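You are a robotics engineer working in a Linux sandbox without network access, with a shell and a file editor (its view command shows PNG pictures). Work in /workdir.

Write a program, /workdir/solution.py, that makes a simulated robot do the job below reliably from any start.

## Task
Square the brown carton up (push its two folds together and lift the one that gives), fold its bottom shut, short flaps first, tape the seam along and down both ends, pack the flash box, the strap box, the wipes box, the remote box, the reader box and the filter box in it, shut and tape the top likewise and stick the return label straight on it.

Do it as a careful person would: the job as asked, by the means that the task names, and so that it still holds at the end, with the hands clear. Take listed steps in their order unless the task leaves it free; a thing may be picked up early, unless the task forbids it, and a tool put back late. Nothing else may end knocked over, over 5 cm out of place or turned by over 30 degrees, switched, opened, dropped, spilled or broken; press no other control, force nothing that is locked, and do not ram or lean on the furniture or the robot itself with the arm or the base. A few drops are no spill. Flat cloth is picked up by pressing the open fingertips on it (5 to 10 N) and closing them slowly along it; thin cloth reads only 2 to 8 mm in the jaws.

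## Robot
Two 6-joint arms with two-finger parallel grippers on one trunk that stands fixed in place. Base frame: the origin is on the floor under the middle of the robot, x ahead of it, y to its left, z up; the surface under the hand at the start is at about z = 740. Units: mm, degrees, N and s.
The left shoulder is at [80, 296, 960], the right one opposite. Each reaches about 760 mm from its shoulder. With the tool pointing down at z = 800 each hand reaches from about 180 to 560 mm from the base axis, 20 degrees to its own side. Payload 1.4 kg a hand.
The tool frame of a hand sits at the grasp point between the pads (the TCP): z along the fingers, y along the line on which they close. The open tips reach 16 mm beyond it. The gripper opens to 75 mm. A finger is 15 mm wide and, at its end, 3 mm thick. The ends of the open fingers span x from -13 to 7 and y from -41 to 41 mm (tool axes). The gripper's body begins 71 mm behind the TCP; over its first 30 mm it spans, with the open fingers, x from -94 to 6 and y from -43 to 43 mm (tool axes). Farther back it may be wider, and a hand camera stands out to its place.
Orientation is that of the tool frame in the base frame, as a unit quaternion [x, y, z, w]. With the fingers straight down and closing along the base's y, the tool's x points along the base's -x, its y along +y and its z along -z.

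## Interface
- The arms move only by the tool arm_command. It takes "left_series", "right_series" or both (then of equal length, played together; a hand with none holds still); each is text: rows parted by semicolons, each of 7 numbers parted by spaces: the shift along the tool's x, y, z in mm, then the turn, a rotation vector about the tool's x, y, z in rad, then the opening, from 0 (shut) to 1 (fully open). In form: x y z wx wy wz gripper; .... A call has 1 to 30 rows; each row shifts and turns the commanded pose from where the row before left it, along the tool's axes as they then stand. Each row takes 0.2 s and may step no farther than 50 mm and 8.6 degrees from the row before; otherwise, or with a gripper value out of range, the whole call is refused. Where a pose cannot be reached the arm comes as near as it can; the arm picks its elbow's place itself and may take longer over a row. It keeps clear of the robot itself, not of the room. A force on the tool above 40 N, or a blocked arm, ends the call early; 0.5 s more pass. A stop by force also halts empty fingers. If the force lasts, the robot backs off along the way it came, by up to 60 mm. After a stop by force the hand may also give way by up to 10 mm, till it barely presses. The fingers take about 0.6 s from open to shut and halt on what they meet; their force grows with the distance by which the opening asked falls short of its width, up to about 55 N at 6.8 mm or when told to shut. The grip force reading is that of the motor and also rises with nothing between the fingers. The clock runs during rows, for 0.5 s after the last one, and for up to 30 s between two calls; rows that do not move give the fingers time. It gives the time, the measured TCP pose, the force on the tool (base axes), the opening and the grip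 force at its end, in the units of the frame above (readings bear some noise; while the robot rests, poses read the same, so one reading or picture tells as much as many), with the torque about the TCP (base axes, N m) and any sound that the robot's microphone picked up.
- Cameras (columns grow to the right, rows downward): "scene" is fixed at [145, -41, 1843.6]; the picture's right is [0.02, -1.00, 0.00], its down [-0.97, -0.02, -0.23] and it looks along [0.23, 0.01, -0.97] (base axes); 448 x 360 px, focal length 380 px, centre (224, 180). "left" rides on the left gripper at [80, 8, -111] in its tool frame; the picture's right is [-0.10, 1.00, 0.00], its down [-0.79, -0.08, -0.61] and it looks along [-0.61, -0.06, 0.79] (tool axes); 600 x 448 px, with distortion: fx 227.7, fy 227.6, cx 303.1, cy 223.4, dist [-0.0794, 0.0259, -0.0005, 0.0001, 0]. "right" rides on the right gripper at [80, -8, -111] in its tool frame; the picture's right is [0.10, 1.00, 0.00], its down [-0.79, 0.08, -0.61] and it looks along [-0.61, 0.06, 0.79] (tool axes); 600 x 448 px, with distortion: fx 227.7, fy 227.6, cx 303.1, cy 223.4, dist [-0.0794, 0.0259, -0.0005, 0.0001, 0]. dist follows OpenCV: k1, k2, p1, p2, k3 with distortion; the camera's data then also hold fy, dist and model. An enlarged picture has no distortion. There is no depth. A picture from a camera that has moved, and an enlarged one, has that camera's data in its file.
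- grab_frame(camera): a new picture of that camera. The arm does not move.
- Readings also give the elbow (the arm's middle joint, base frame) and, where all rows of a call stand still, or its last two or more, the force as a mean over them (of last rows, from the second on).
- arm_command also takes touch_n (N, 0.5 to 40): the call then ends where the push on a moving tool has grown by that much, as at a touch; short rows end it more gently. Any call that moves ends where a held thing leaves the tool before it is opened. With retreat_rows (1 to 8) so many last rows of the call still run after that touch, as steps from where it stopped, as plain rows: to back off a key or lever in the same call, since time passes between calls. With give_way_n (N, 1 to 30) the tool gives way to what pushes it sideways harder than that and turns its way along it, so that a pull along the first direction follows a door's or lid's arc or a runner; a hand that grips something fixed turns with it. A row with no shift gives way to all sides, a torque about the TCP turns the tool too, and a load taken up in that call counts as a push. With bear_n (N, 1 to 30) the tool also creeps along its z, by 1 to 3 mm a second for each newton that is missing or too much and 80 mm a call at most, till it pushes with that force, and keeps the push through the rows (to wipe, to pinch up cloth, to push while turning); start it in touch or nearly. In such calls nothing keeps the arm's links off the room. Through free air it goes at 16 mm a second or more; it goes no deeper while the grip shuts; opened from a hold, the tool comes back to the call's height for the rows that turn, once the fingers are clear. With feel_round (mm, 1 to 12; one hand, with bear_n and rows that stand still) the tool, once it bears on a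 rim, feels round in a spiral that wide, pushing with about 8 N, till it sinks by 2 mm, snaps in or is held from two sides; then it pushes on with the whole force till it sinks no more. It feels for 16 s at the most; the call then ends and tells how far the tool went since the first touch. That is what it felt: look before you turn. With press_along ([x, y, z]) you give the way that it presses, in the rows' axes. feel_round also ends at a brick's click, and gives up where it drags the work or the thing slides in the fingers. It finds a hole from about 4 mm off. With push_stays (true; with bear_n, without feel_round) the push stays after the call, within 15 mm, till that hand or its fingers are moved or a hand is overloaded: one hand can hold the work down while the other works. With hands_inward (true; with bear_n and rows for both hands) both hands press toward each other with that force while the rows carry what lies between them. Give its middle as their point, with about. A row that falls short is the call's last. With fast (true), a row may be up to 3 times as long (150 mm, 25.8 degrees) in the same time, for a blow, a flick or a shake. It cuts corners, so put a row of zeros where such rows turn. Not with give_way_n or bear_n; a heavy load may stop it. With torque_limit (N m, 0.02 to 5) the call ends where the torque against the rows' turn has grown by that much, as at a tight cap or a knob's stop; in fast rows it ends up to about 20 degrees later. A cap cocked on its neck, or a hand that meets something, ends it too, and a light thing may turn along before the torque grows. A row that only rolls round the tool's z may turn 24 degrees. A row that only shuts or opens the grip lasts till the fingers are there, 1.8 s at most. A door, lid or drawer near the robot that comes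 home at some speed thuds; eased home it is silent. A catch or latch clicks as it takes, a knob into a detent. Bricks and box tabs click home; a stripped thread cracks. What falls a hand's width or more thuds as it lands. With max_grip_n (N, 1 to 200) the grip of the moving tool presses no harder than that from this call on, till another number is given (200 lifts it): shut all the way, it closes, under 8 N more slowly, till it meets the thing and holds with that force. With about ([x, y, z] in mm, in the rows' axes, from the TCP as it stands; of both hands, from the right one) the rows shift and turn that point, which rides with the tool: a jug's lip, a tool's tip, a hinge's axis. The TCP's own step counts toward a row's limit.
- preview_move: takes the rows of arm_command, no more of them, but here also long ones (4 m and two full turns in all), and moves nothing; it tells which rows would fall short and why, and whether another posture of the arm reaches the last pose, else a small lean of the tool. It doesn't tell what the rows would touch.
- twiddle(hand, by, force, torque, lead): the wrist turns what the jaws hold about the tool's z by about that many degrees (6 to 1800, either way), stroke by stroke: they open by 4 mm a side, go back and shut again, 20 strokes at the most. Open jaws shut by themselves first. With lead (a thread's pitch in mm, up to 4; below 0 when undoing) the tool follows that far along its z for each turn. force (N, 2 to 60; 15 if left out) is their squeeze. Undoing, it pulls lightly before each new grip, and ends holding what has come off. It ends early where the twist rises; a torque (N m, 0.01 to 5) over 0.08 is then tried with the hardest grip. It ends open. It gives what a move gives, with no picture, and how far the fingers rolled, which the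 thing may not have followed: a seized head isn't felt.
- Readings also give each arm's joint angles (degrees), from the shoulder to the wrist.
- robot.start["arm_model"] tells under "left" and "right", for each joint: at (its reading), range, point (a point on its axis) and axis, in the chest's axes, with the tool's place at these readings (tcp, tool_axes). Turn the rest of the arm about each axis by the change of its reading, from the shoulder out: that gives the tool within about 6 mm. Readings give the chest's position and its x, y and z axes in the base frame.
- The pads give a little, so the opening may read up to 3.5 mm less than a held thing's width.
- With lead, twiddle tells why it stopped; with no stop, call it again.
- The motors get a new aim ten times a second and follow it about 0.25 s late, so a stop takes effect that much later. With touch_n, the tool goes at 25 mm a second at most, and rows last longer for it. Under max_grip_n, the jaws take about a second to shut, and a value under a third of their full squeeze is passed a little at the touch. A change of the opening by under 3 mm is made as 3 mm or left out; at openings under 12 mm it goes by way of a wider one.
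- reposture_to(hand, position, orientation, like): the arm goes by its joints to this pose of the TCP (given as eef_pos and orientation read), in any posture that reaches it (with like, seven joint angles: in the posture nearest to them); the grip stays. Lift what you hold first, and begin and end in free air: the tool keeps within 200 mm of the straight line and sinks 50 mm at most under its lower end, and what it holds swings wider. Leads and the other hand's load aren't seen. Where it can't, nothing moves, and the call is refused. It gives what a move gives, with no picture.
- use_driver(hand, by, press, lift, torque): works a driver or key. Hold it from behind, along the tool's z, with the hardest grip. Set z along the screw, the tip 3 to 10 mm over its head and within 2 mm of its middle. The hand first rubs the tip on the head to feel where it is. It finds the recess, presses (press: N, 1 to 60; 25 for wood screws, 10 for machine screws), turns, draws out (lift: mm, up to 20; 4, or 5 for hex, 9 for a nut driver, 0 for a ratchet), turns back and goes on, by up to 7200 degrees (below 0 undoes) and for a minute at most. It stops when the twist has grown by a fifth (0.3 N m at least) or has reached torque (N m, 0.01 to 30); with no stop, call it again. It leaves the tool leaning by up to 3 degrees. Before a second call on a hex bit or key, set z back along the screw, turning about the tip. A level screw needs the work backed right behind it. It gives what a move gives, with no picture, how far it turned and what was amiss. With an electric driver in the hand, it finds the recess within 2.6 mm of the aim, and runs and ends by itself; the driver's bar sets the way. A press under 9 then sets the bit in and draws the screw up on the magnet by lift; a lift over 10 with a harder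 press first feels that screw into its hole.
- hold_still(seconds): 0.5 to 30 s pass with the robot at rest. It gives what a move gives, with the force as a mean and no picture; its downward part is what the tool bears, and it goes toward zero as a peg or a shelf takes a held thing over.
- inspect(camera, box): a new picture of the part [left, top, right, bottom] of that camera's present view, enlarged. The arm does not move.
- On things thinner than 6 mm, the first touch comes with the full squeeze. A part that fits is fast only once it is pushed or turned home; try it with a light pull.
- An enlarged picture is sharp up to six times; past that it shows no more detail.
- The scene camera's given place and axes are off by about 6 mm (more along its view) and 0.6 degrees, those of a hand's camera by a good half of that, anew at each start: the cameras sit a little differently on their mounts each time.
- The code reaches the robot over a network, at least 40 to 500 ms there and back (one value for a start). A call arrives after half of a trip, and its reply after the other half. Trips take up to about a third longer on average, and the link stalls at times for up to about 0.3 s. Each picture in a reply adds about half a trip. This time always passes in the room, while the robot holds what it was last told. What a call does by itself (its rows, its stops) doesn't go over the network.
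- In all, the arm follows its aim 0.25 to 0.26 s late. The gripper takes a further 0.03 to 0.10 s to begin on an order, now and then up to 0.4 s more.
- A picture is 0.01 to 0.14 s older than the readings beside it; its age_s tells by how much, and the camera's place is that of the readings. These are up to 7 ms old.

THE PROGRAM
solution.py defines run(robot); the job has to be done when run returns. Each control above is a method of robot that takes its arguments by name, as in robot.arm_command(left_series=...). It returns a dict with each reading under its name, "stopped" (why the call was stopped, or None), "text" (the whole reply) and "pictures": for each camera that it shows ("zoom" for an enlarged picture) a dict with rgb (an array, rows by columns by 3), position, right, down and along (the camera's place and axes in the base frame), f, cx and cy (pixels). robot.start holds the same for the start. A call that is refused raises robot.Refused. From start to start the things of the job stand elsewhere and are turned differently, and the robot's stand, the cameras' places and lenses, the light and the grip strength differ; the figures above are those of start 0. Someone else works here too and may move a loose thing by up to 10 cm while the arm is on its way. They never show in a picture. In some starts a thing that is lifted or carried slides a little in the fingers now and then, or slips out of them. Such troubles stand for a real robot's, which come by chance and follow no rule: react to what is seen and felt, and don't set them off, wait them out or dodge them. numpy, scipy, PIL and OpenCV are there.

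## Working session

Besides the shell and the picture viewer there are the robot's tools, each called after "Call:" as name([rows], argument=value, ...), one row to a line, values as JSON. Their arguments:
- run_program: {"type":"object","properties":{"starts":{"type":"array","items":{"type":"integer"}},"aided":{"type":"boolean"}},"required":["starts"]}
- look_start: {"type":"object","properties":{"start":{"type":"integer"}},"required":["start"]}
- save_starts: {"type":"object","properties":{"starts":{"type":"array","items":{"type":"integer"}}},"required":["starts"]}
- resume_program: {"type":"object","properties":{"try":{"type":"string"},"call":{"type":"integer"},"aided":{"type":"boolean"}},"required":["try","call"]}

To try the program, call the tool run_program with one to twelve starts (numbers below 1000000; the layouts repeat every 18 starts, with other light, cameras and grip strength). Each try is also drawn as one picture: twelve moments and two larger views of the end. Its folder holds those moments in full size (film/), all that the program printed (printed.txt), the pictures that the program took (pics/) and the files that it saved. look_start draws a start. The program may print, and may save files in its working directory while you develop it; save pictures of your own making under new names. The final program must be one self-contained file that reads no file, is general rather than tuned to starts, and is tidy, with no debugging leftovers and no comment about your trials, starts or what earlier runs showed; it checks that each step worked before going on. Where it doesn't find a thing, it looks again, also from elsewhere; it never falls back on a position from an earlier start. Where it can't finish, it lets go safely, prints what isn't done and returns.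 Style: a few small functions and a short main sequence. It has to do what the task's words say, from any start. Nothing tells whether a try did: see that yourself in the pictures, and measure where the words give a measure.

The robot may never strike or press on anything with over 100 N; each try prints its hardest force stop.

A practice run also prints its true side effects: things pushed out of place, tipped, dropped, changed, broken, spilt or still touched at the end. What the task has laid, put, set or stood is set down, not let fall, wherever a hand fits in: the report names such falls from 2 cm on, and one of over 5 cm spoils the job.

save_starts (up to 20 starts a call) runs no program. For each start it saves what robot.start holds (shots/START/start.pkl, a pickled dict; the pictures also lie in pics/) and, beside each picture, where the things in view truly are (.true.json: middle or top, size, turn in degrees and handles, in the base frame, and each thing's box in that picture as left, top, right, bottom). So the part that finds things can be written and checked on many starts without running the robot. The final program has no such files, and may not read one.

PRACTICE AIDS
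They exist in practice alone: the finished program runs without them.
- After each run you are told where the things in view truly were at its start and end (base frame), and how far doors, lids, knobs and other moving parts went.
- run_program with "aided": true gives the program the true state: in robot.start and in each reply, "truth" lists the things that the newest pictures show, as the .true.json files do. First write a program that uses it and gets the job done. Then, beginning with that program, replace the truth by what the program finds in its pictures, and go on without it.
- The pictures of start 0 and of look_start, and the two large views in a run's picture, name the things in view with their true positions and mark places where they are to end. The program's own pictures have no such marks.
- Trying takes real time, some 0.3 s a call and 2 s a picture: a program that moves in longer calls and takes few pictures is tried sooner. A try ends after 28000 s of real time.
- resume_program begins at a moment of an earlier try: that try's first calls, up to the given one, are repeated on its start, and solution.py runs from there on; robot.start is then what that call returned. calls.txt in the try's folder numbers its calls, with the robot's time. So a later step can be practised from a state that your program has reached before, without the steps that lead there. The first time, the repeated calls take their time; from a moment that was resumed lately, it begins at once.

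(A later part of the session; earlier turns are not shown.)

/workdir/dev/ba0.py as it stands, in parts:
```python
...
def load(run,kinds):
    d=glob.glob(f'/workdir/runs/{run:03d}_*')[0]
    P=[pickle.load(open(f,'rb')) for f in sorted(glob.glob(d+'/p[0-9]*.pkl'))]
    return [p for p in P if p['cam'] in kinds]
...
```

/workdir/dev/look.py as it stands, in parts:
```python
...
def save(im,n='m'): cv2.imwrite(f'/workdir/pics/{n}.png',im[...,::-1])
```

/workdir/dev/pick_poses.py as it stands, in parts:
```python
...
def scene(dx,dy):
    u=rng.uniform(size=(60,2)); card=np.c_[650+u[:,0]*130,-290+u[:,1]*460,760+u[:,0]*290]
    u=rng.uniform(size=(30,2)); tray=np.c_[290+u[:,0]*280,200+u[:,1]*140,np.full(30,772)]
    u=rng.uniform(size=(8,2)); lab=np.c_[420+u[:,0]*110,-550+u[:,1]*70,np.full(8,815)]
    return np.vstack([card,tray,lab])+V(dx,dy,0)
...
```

View /workdir/pics/m.png

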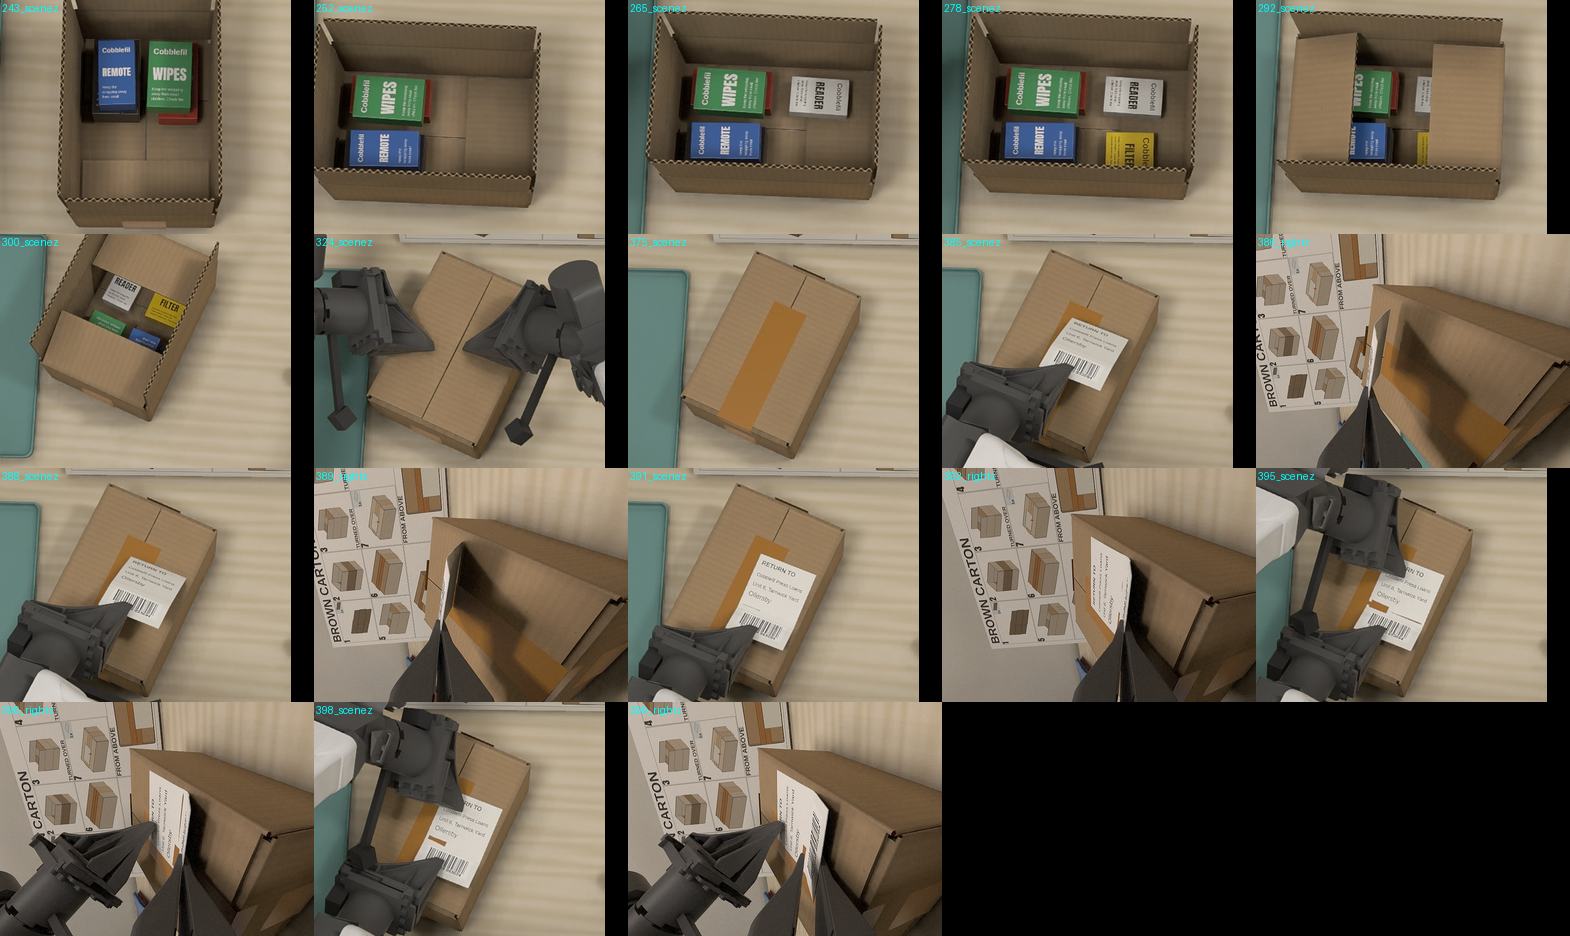

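```bash
cd /workdir; tools/l 300 | sed "s/{'name.*'top'//; s/'size.*138.0\], //; s/ e\[[^]]*\] r\[[^]]*\]//" | awk '/^#33[6-9]/{p=1} p' | grep -v '^#[0-9]* t=[0-9.]* l ' | cut -c1-170 | sed -n '1,32p'; tools/l 12 | cut -c1-200
```

```text
#336 t=680.0 r tip[321. -376.8 978.1] F[-0.4 0.2 -4.] w21.8 q[-34 6 100 80 76 69] 
#338 t=688.1 j r tip[473.7 -221.1 1031.1] F[1.5 -0.1 -2.5] w21.8 q[-2 0 105 30 58 -1] 
#339 t=692.4 j r tip[482.8 -63.2 1133.] F[0.4 0.3 -3.9] w21.8 q[17 -4 108 2 48 -41] 
#340 t=694.4 j r tip[546. 45.7 1074.9] F[-1.9 -0.2 -4.] w21.8 q[27 20 92 -8 56 -32] 
#341 t=696.0 r tip[599.8 25.2 984.2] F[-1.8 -1.7 -3.7] w21.8 q[20 38 82 -11 45 -18] 
 roller [137.6 18.8 -50.1] al 82.4 n [-0. -57.3 0.] F [-1. -2.3 -3.7]
 GUN [609.0, -5.0, 946.0] -21.0 90 [[581.0, 6.0, 1036.0]] | mine [613.4 -0.8 945.3] [586.3 10.3 1036.3] roller [584.6 10.8 795.4] al 82 []
#343 t=697.7 r tip[589.6 30.2 976.9] F[1.5 -0.3 -4.4] w21.8 q[21 37 85 -12 46 -18] 
#344 t=699.7 r tip[579.7 32.9 977.3] F[9.2 -2.6 -3.7] w22.1 q[21 36 88 -13 45 -17] 
 roller [110.8 17.2 -56.6] al 84.1 n [0.7 -57.3 0.3] F [9.5 1. -3.7]
#345 t=703.5 r tip[580. 32.2 1011.3] F[7.9 -3.9 -5.3] w22.1 q[21 33 82 -4 46 -17] {'heard': 'rip, rip'}
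 roller [109.3 13.2 -22.] al 84.7 n [0.2 -57.3 1.4] F [8.8 -0.7 -5.3]
#346 t=705.3 r tip[579.6 33.1 1049.1] F[4. 0. -2.6] w21.8 q[22 30 80 -2 47 -19] 
#347 t=708.7 r tip[545.2 46.6 1040.6] F[1.1 -0.4 4.9] w21.8 q[25 24 91 -8 52 -20] 
 roller [94.6 16.9 6.3] al 77.7 n [0.1 -57.3 0.4] F [1.2 0. 4.9]
#348 t=715.5 r tip[440.2 87.7 1031.9] F[0.7 -0.4 3.6] w21.8 q[41 9 118 -24 71 -30] {'heard': 'snap, rip'}
#349 t=716.9 r tip[429.6 92.3 1029.6] F[1.3 0.6 1.8] w21.8 q[43 8 120 -26 74 -32] {'heard': 'rip'}
 roller [31.5 15.7 8.] al 58.6 n [-0.5 -57.3 0.3] F [1. 1. 1.8]
>> 716.9 bbf=90.0 btf=90.3 bw=89.9 ftf=90.3 ltf=90.0 lw=90.1 rtf=90.3 rw=90.1 None []
#354 t=728.4 r tip[319.6 136.5 1016.9] F[-0.9 -0.4 2.] w21.8 q[64 4 131 -35 96 -36] {'heard': 'rip, rip, rip, rip'}
#355 t=732.1 r tip[265.6 157.8 1007.] F[1.5 -0.8 2.6] w21.8 q[75 7 132 -40 108 -40] {'heard': 'rip, rip, rip'}
 roller [-100.6 15.7 9.8] al 43.2 n [-0.4 -57.3 0.] F [1.7 -0.2 2.6]
#356 t=736.6 r tip[229. 175.2 979.] F[-0.4 -0.4 -3.4] w21.8 q[82 14 134 -50 114 -42] 
#357 t=738.1 r tip[239. 169.9 979.4] F[-7.1 3.7 -3.7] w21.8 q[81 15 134 -51 116 -44] {'heard': 'rip'}
#358 t=741.3 r tip[240.7 172. 939.3] F[-8.3 3.9 -2.8] w21.8 q[81 24 136 -62 116 -44] 
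 roller [-117.5 22.3 -49.] al 38.6 n [-1.6 -57.2 -2.2] F [-9.2 0.5 -2.8]
#359 t=744.0 r tip[273.9 159.6 961.8] F[-7.6 4.1 -4.6] w22.1 q[73 14 136 -52 104 -32] {'heard': 'snap'}
#360 t=745.5 r tip[251.3 166.8 957.3] F[-1.3 -1. -4.5] w21.8 q[75 14 136 -49 105 -30] 
#361 t=747.0 r tip[237.5 172.3 1051.3] F[-0.4 -0.6 -6.] w21.8 q[78 2 125 -27 109 -31] 
>> 747.0 btf=90.2 bw=90.0 ftf=90.3 ltf=90.0 lw=90.0 rtf=90.0 rw=90.0 None []
#367 t=756.4 r tip[454.2 -0.7 1146.4] F[-1.3 0. -5.] w21.8 q[29 -5 108 -1 59 -37] 
#368 t=763.2 j r tip[418.4 -294.1 990.4] F[-1. 0.7 -5.] w21.8 q[-12 2 102 51 70 31] 
/workdir/runs/088_start0
 ~~~~~~~~^^^
 File "/workdir/dev/lib.py", line 42, in anchor
 s.call('reposture_to',hand=h,position=[float(v) for v in p],orientation=[float(v) for v in Rot.from_matrix(R).as_quat()],like=q); s.raw[h]=(p,R); s.report('anchor',[h])
 ~~~~~~^^^^^^^^^^^^^^^^^^^^^^^^^^^^^^^^^^^^^^^^^^^^^^^^^^^^^^^^^^^^^^^^^^^^^^^^^^^^^^^^^^^^^^^^^^^^^^^^^^^^^^^^^^^^^^^^^^^^^^^^^^
 File "/workdir/dev/lib.py", line 46, in call
 r=getattr(s.r,name)(**k); s.n+=1
 ~~~~~~~~~~~~^^
Refused: it found no way there; nothing moved
```

Call:
save_starts(starts=[18,19,20,21,22,23,24,25,26,27,28,29,30,31,32,33,34,35])

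```text
shots/18: start.pkl, pics/000_scene.true.json, pics/000_right.true.json, pics/000_left.true.json
shots/19: start.pkl, pics/000_scene.true.json, pics/000_right.true.json, pics/000_left.true.json
shots/20: start.pkl, pics/000_scene.true.json, pics/000_right.true.json, pics/000_left.true.json
shots/21: start.pkl, pics/000_scene.true.json, pics/000_right.true.json, pics/000_left.true.json
shots/22: start.pkl, pics/000_scene.true.json, pics/000_right.true.json, pics/000_left.true.json
shots/23: start.pkl, pics/000_scene.true.json, pics/000_right.true.json, pics/000_left.true.json
shots/24: start.pkl, pics/000_scene.true.json, pics/000_right.true.json, pics/000_left.true.json
shots/25: start.pkl, pics/000_scene.true.json, pics/000_right.true.json, pics/000_left.true.json
shots/26: start.pkl, pics/000_scene.true.json, pics/000_right.true.json, pics/000_left.true.json
shots/27: start.pkl, pics/000_scene.true.json, pics/000_right.true.json, pics/000_left.true.json
shots/28: start.pkl, pics/000_scene.true.json, pics/000_right.true.json, pics/000_left.true.json
shots/29: start.pkl, pics/000_scene.true.json, pics/000_right.true.json, pics/000_left.true.json
shots/30: start.pkl, pics/000_scene.true.json, pics/000_right.true.json, pics/000_left.true.json
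shots/31: start.pkl, pics/000_scene.true.json, pics/000_right.true.json, pics/000_left.true.json
shots/32: start.pkl, pics/000_scene.true.json, pics/000_right.true.json, pics/000_left.true.json
shots/33: start.pkl, pics/000_scene.true.json, pics/000_right.true.json, pics/000_left.true.json
shots/34: start.pkl, pics/000_scene.true.json, pics/000_right.true.json, pics/000_left.true.json
shots/35: start.pkl, pics/000_scene.true.json, pics/000_right.true.json, pics/000_left.true.json
```

```bash
cd /workdir; python3 - <<'E'
import pickle,json,glob,numpy as np
from PIL import Image,ImageDraw
np.set_printoptions(precision=2,suppress=True)
m=Image.new('RGB',(6*300,6*241))
for n in range(36):
    s=pickle.load(open(f'shots/{n}/start.pkl','rb')); c=s['pictures']['scene']
    T={t['name']:t for t in json.load(open(glob.glob(f'shots/{n}/pics/*scene.true.json')[0]))['things']}
    print(n,np.round(c['position']).astype(int),np.array(c['along']),round(c['f']),c['rgb'].shape[:2],T['brown carton']['centre'],T['brown carton']['yaw'])
    i=Image.fromarray(c['rgb']).resize((300,241)); ImageDraw.Draw(i).text((2,2),str(n),fill=(255,0,0)); m.paste(i,(n%6*300,n//6*241))
m.save('pics/m.png')
print(pickle.load(open('runs/088_start0/p375_scenez.pkl','rb'))['rgb'].shape,pickle.load(open('runs/088_start0/p386_rightz.pkl','rb'))['rgb'].shape)
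E
```

```text
0 [ 145  -41 1844] [ 0.23  0.01 -0.97] 380 (360, 448) [400.0, 5.0, 742.0] -90.0
1 [ -76 -258 2187] [ 0.34  0.25 -0.91] 454 (360, 448) [300.0, 104.0, 742.0] -57.0
2 [ 153 1012 1745] [ 0.18 -0.71 -0.69] 494 (360, 448) [422.0, 66.0, 742.0] -112.0
3 [ 274   86 1815] [ 0.2  -0.01 -0.98] 437 (360, 448) [500.0, 205.0, 742.0] -90.0
4 [ 271  276 1854] [ 0.21 -0.14 -0.97] 294 (360, 448) [455.0, 44.0, 742.0] -73.0
5 [  43 -128 1866] [ 0.32  0.17 -0.93] 338 (360, 448) [319.0, 81.0, 742.0] -70.0
6 [ 148  248 2164] [ 0.26 -0.2  -0.94] 494 (360, 448) [424.0, -20.0, 742.0] -99.0
7 [ 253  271 1836] [ 0.19 -0.07 -0.98] 306 (360, 448) [409.0, 137.0, 742.0] -89.0
8 [ 207  135 1835] [ 0.25 -0.05 -0.97] 358 (360, 448) [405.0, 108.0, 742.0] -97.0
9 [ 344   93 1953] [ 0.11 -0.04 -0.99] 401 (360, 448) [542.0, 69.0, 742.0] -105.0
10 [ 170  269 1886] [ 0.19 -0.03 -0.98] 347 (360, 448) [409.0, 175.0, 742.0] -71.0
11 [ 214  368 1890] [ 0.3  -0.15 -0.94] 480 (360, 448) [514.0, 215.0, 742.0] -68.0
12 [ 282  167 1909] [ 0.17 -0.05 -0.98] 334 (360, 448) [397.0, 62.0, 742.0] -71.0
13 [  63  199 2211] [ 0.21 -0.06 -0.98] 494 (360, 448) [394.0, 127.0, 742.0] -93.0Traceback (most recent call last):
  File "<stdin>", line 8, in <module>
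KeyError: 'brown carton'
```

View /workdir/pics/m.png

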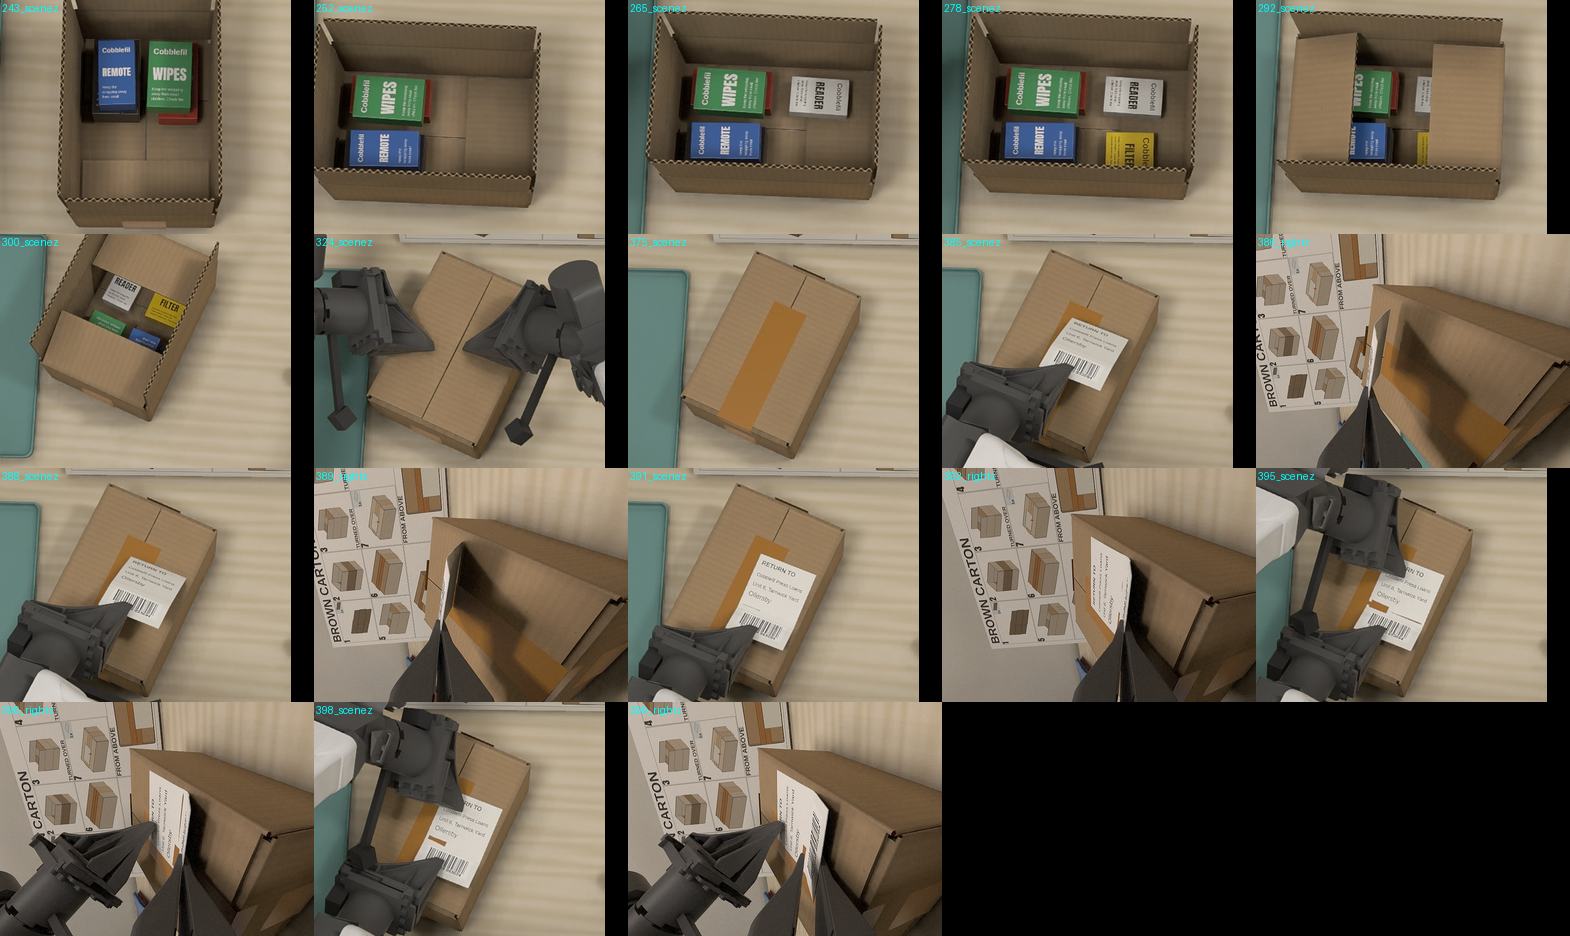

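```bash
cd /workdir; rm pics/m.png; python3 - <<'E'
import pickle,json,glob,numpy as np
from PIL import Image,ImageDraw
np.set_printoptions(precision=2,suppress=True)
m=Image.new('RGB',(6*300,6*241))
for n in range(36):
    s=pickle.load(open(f'shots/{n}/start.pkl','rb')); c=s['pictures']['scene']
    if n>13: print(n,np.round(c['position']).astype(int),np.array(c['along']),round(c['f']),c['rgb'].shape[:2])
    i=Image.fromarray(c['rgb']).resize((300,241)); ImageDraw.Draw(i).text((2,2),str(n),fill=(255,0,0)); m.paste(i,(n%6*300,n//6*241))
m.save('pics/m.png')
print(pickle.load(open('runs/088_start0/p375_scenez.pkl','rb'))['rgb'].shape,pickle.load(open('runs/088_start0/p386_rightz.pkl','rb'))['rgb'].shape)
E
```

```text
14 [ 265 -382 1791] [ 0.23  0.38 -0.9 ] 335 (360, 448)
15 [ -14   36 1792] [ 0.36 -0.01 -0.93] 376 (360, 448)
16 [  65 -978 1798] [ 0.35  0.65 -0.67] 494 (360, 448)
17 [  11 -188 2158] [ 0.29  0.21 -0.93] 470 (360, 448)
18 [ 182  170 1813] [ 0.26 -0.17 -0.95] 448 (360, 448)
19 [  -9 -165 1852] [ 0.42  0.17 -0.89] 388 (360, 448)
20 [ 112  317 2206] [ 0.19 -0.16 -0.97] 414 (360, 448)
21 [ 275  157 1878] [ 0.16 -0.   -0.99] 401 (360, 448)
22 [ 240   -7 1900] [ 0.24  0.02 -0.97] 374 (360, 448)
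23 [  31 -122 1862] [ 0.35  0.06 -0.94] 422 (360, 448)
24 [ 201  -46 1871] [ 0.22  0.01 -0.97] 354 (360, 448)
25 [ 156   26 2203] [ 0.21  0.02 -0.98] 494 (360, 448)
26 [ 258  109 1849] [ 0.2  -0.02 -0.98] 345 (360, 448)
27 [ 332  166 1944] [ 0.14 -0.04 -0.99] 391 (360, 448)
28 [ 348  789 1649] [ 0.08 -0.58 -0.81] 398 (360, 448)
29 [ 197  410 1876] [ 0.32 -0.18 -0.93] 494 (360, 448)
30 [  91 1273 2023] [ 0.22 -0.69 -0.68] 494 (360, 448)
31 [ 162 -105 1894] [ 0.26  0.07 -0.96] 392 (360, 448)
32 [ 131   60 1892] [ 0.31 -0.04 -0.95] 431 (360, 448)
33 [ 152  180 1824] [ 0.18 -0.02 -0.98] 291 (360, 448)
34 [ 240 -247 1886] [ 0.26  0.21 -0.94] 410 (360, 448)
35 [ 174   96 1851] [ 0.22  0.02 -0.98] 324 (360, 448)
(360, 448, 3) (447, 600, 3)
```

View /workdir/pics/m.png

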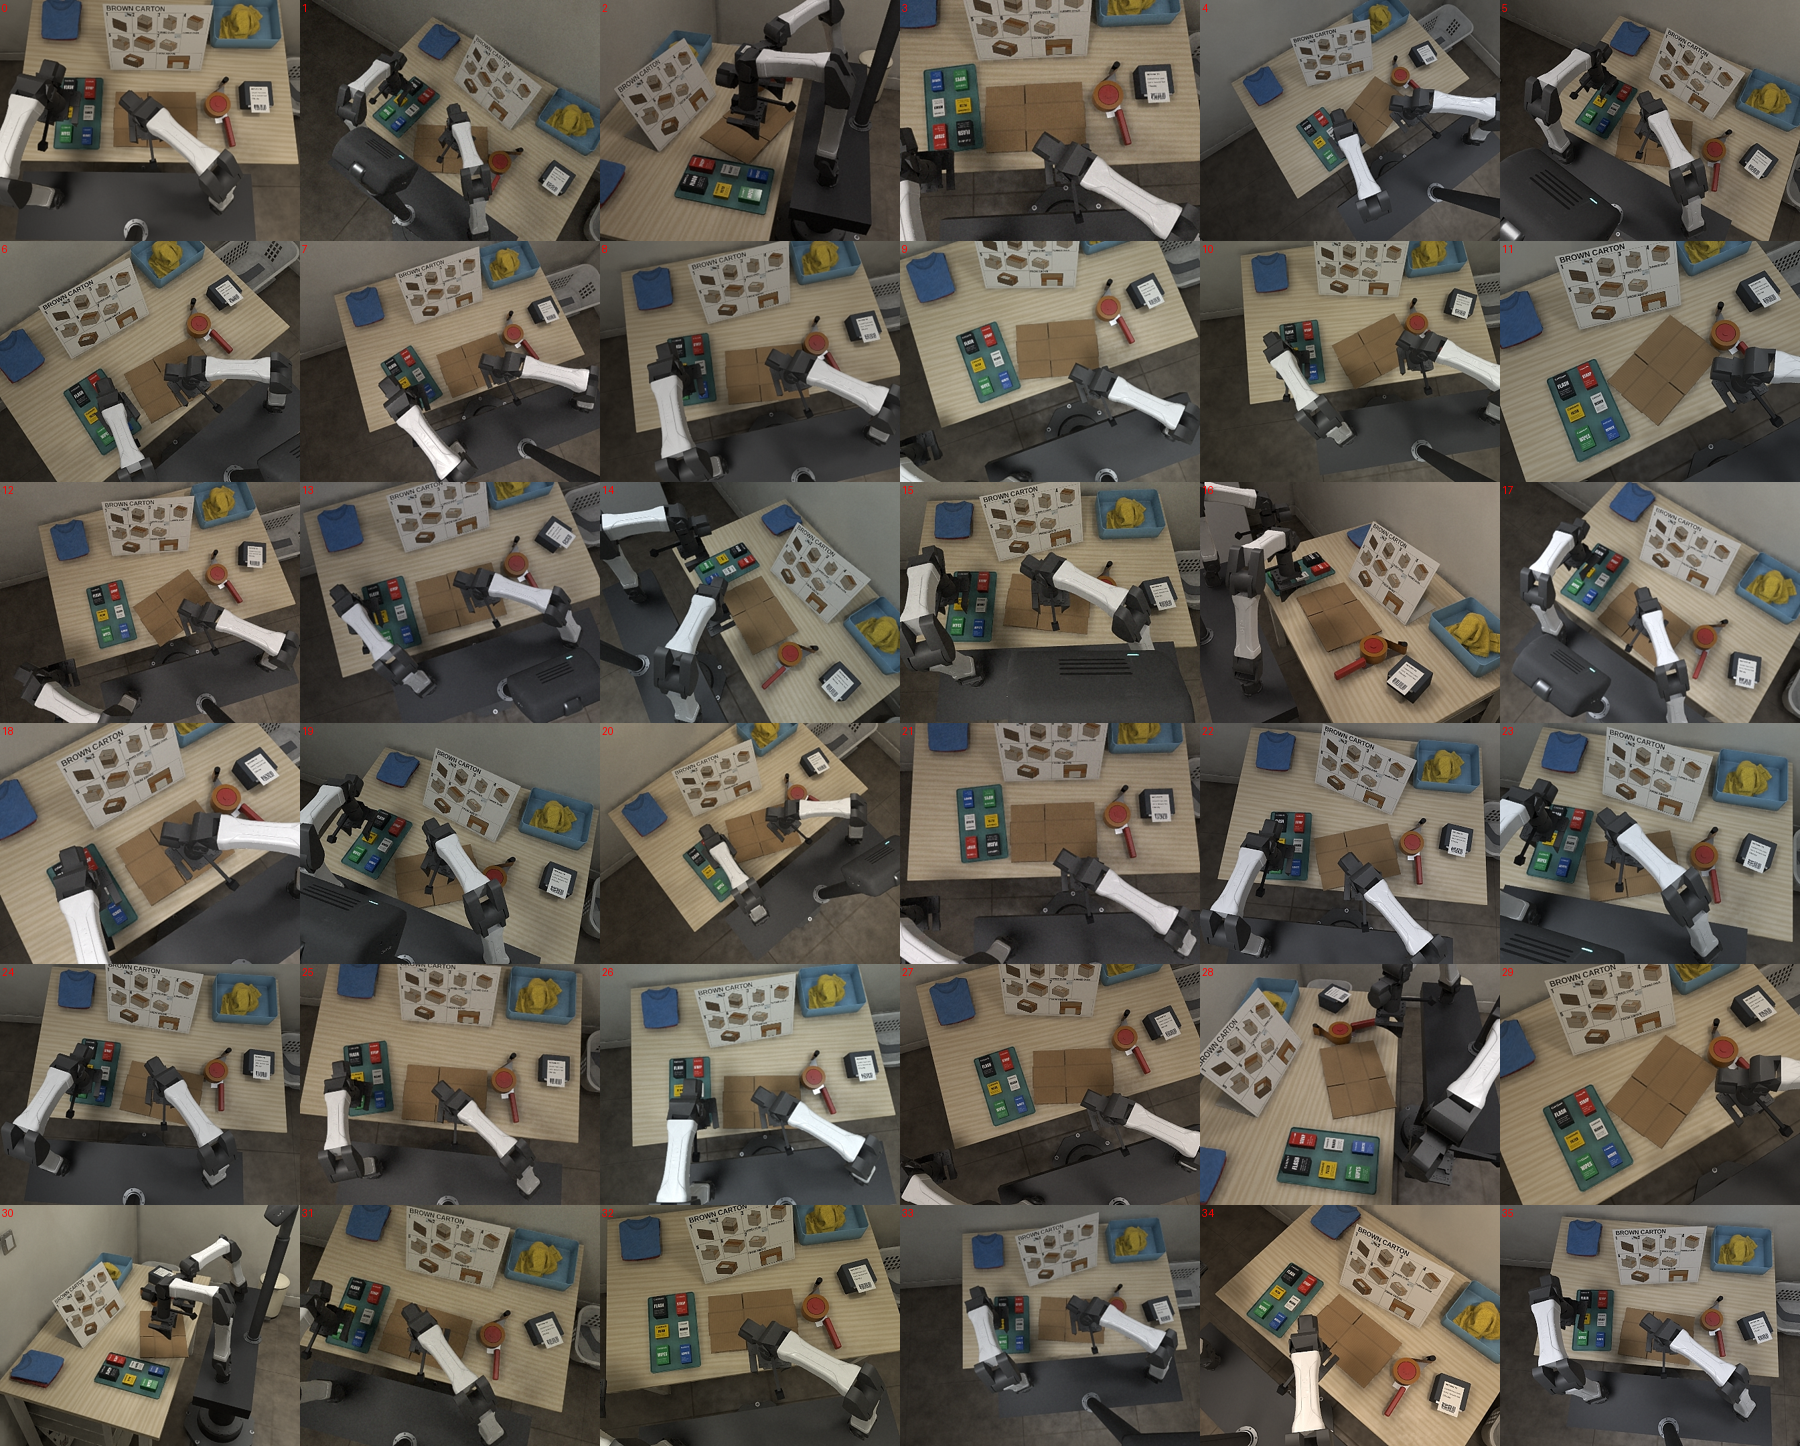

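```bash
cd /workdir; python3 - <<'E'
import pickle,json,glob,numpy as np
for n in range(18):
    T={}
    for k in(n,n+18):
        for f in glob.glob(f'shots/{k}/pics/*.true.json'):
            for t in json.load(open(f))['things']: T[t['name']]=t
    s=pickle.load(open(f'shots/{n}/start.pkl','rb'))
    o=lambda k:'%4d %4d %4d'%(*T[k]['centre'][:2],(T[k]['yaw']+(0 if 'gun' in k else 90))) if k in T else ' '*14
    print('%2d'%n,*[k.split()[-1][:4]+' '+o(k)+'|' for k in('carton leaflet','loan tray','brown carton','red tape gun','label feeder')],T.get('brown carton left wall',{}).get('now'))
for k in T: 
    if 'size' in T[k] and 'box' not in k: print(k,T[k]['size'],T[k].get('foot_top_z'))
E
```

```text
 0 leaf               | tray  425  270    0| cart  400    5    0| gun               | feed               | 2.0
 1 leaf               | tray  397  374   -4| cart  300  104   33| gun               | feed               | 2.0
 2 leaf               | tray  405  314    1| cart  422   66  -22| gun               | feed               | 2.0
 3 leaf               | tray               | cart  500  205    0| gun  525 -155   10| feed               | 2.0
 4 leaf               | tray  499  296    4| cart  455   44   17| gun               | feed               | 2.0
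 5 leaf               | tray  393  324    0| cart  319   81   20| gun               | feed               | 2.0
 6 leaf               | tray  495  236   -4| cart  424  -20   -9| gun               | feed               | 2.0
 7 leaf               | tray  450  415   14| cart  409  137    1| gun               | feed               | 2.0
 8 leaf               | tray  490  368   -3| cart  405  108   -7| gun               | feed               | 2.0
 9 leaf               | tray               | cart  542   69  -15| gun               | feed               | 2.0
10 leaf               | tray  475  470    0| cart  409  175   19| gun  501 -142   24| feed               | 2.0
11 leaf               | tray               | cart  514  215   22| gun  514 -129    7| feed               | 2.0
12 leaf               | tray               | cart  397   62   19| gun               | feed               | 2.0
13 leaf               | tray  409  374   -1| cart  394  127   -3| gun               | feed               | 2.0
14 leaf               | tray  525  320    0| cart               | gun  497 -290   10| feed               | 2.0
15 leaf               | tray  381  372   -3| cart  391  107   -9| gun               | feed               | 2.0
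16 leaf               | tray  453  323    5| cart  500   48   -2| gun               | feed               | 2.0
17 leaf               | tray  421  418    4| cart  371  156   -4| gun               | feed               | 2.0
brown carton [220.0, 101.0, 4.0] [740.0, 743.0]
brown carton inside [208.0, 138.0] None
return label [76.0, 114.0, 0.0] [814.0, 816.0]
loan tray [200.0, 330.0, 12.0] [740.0, 752.0]
```

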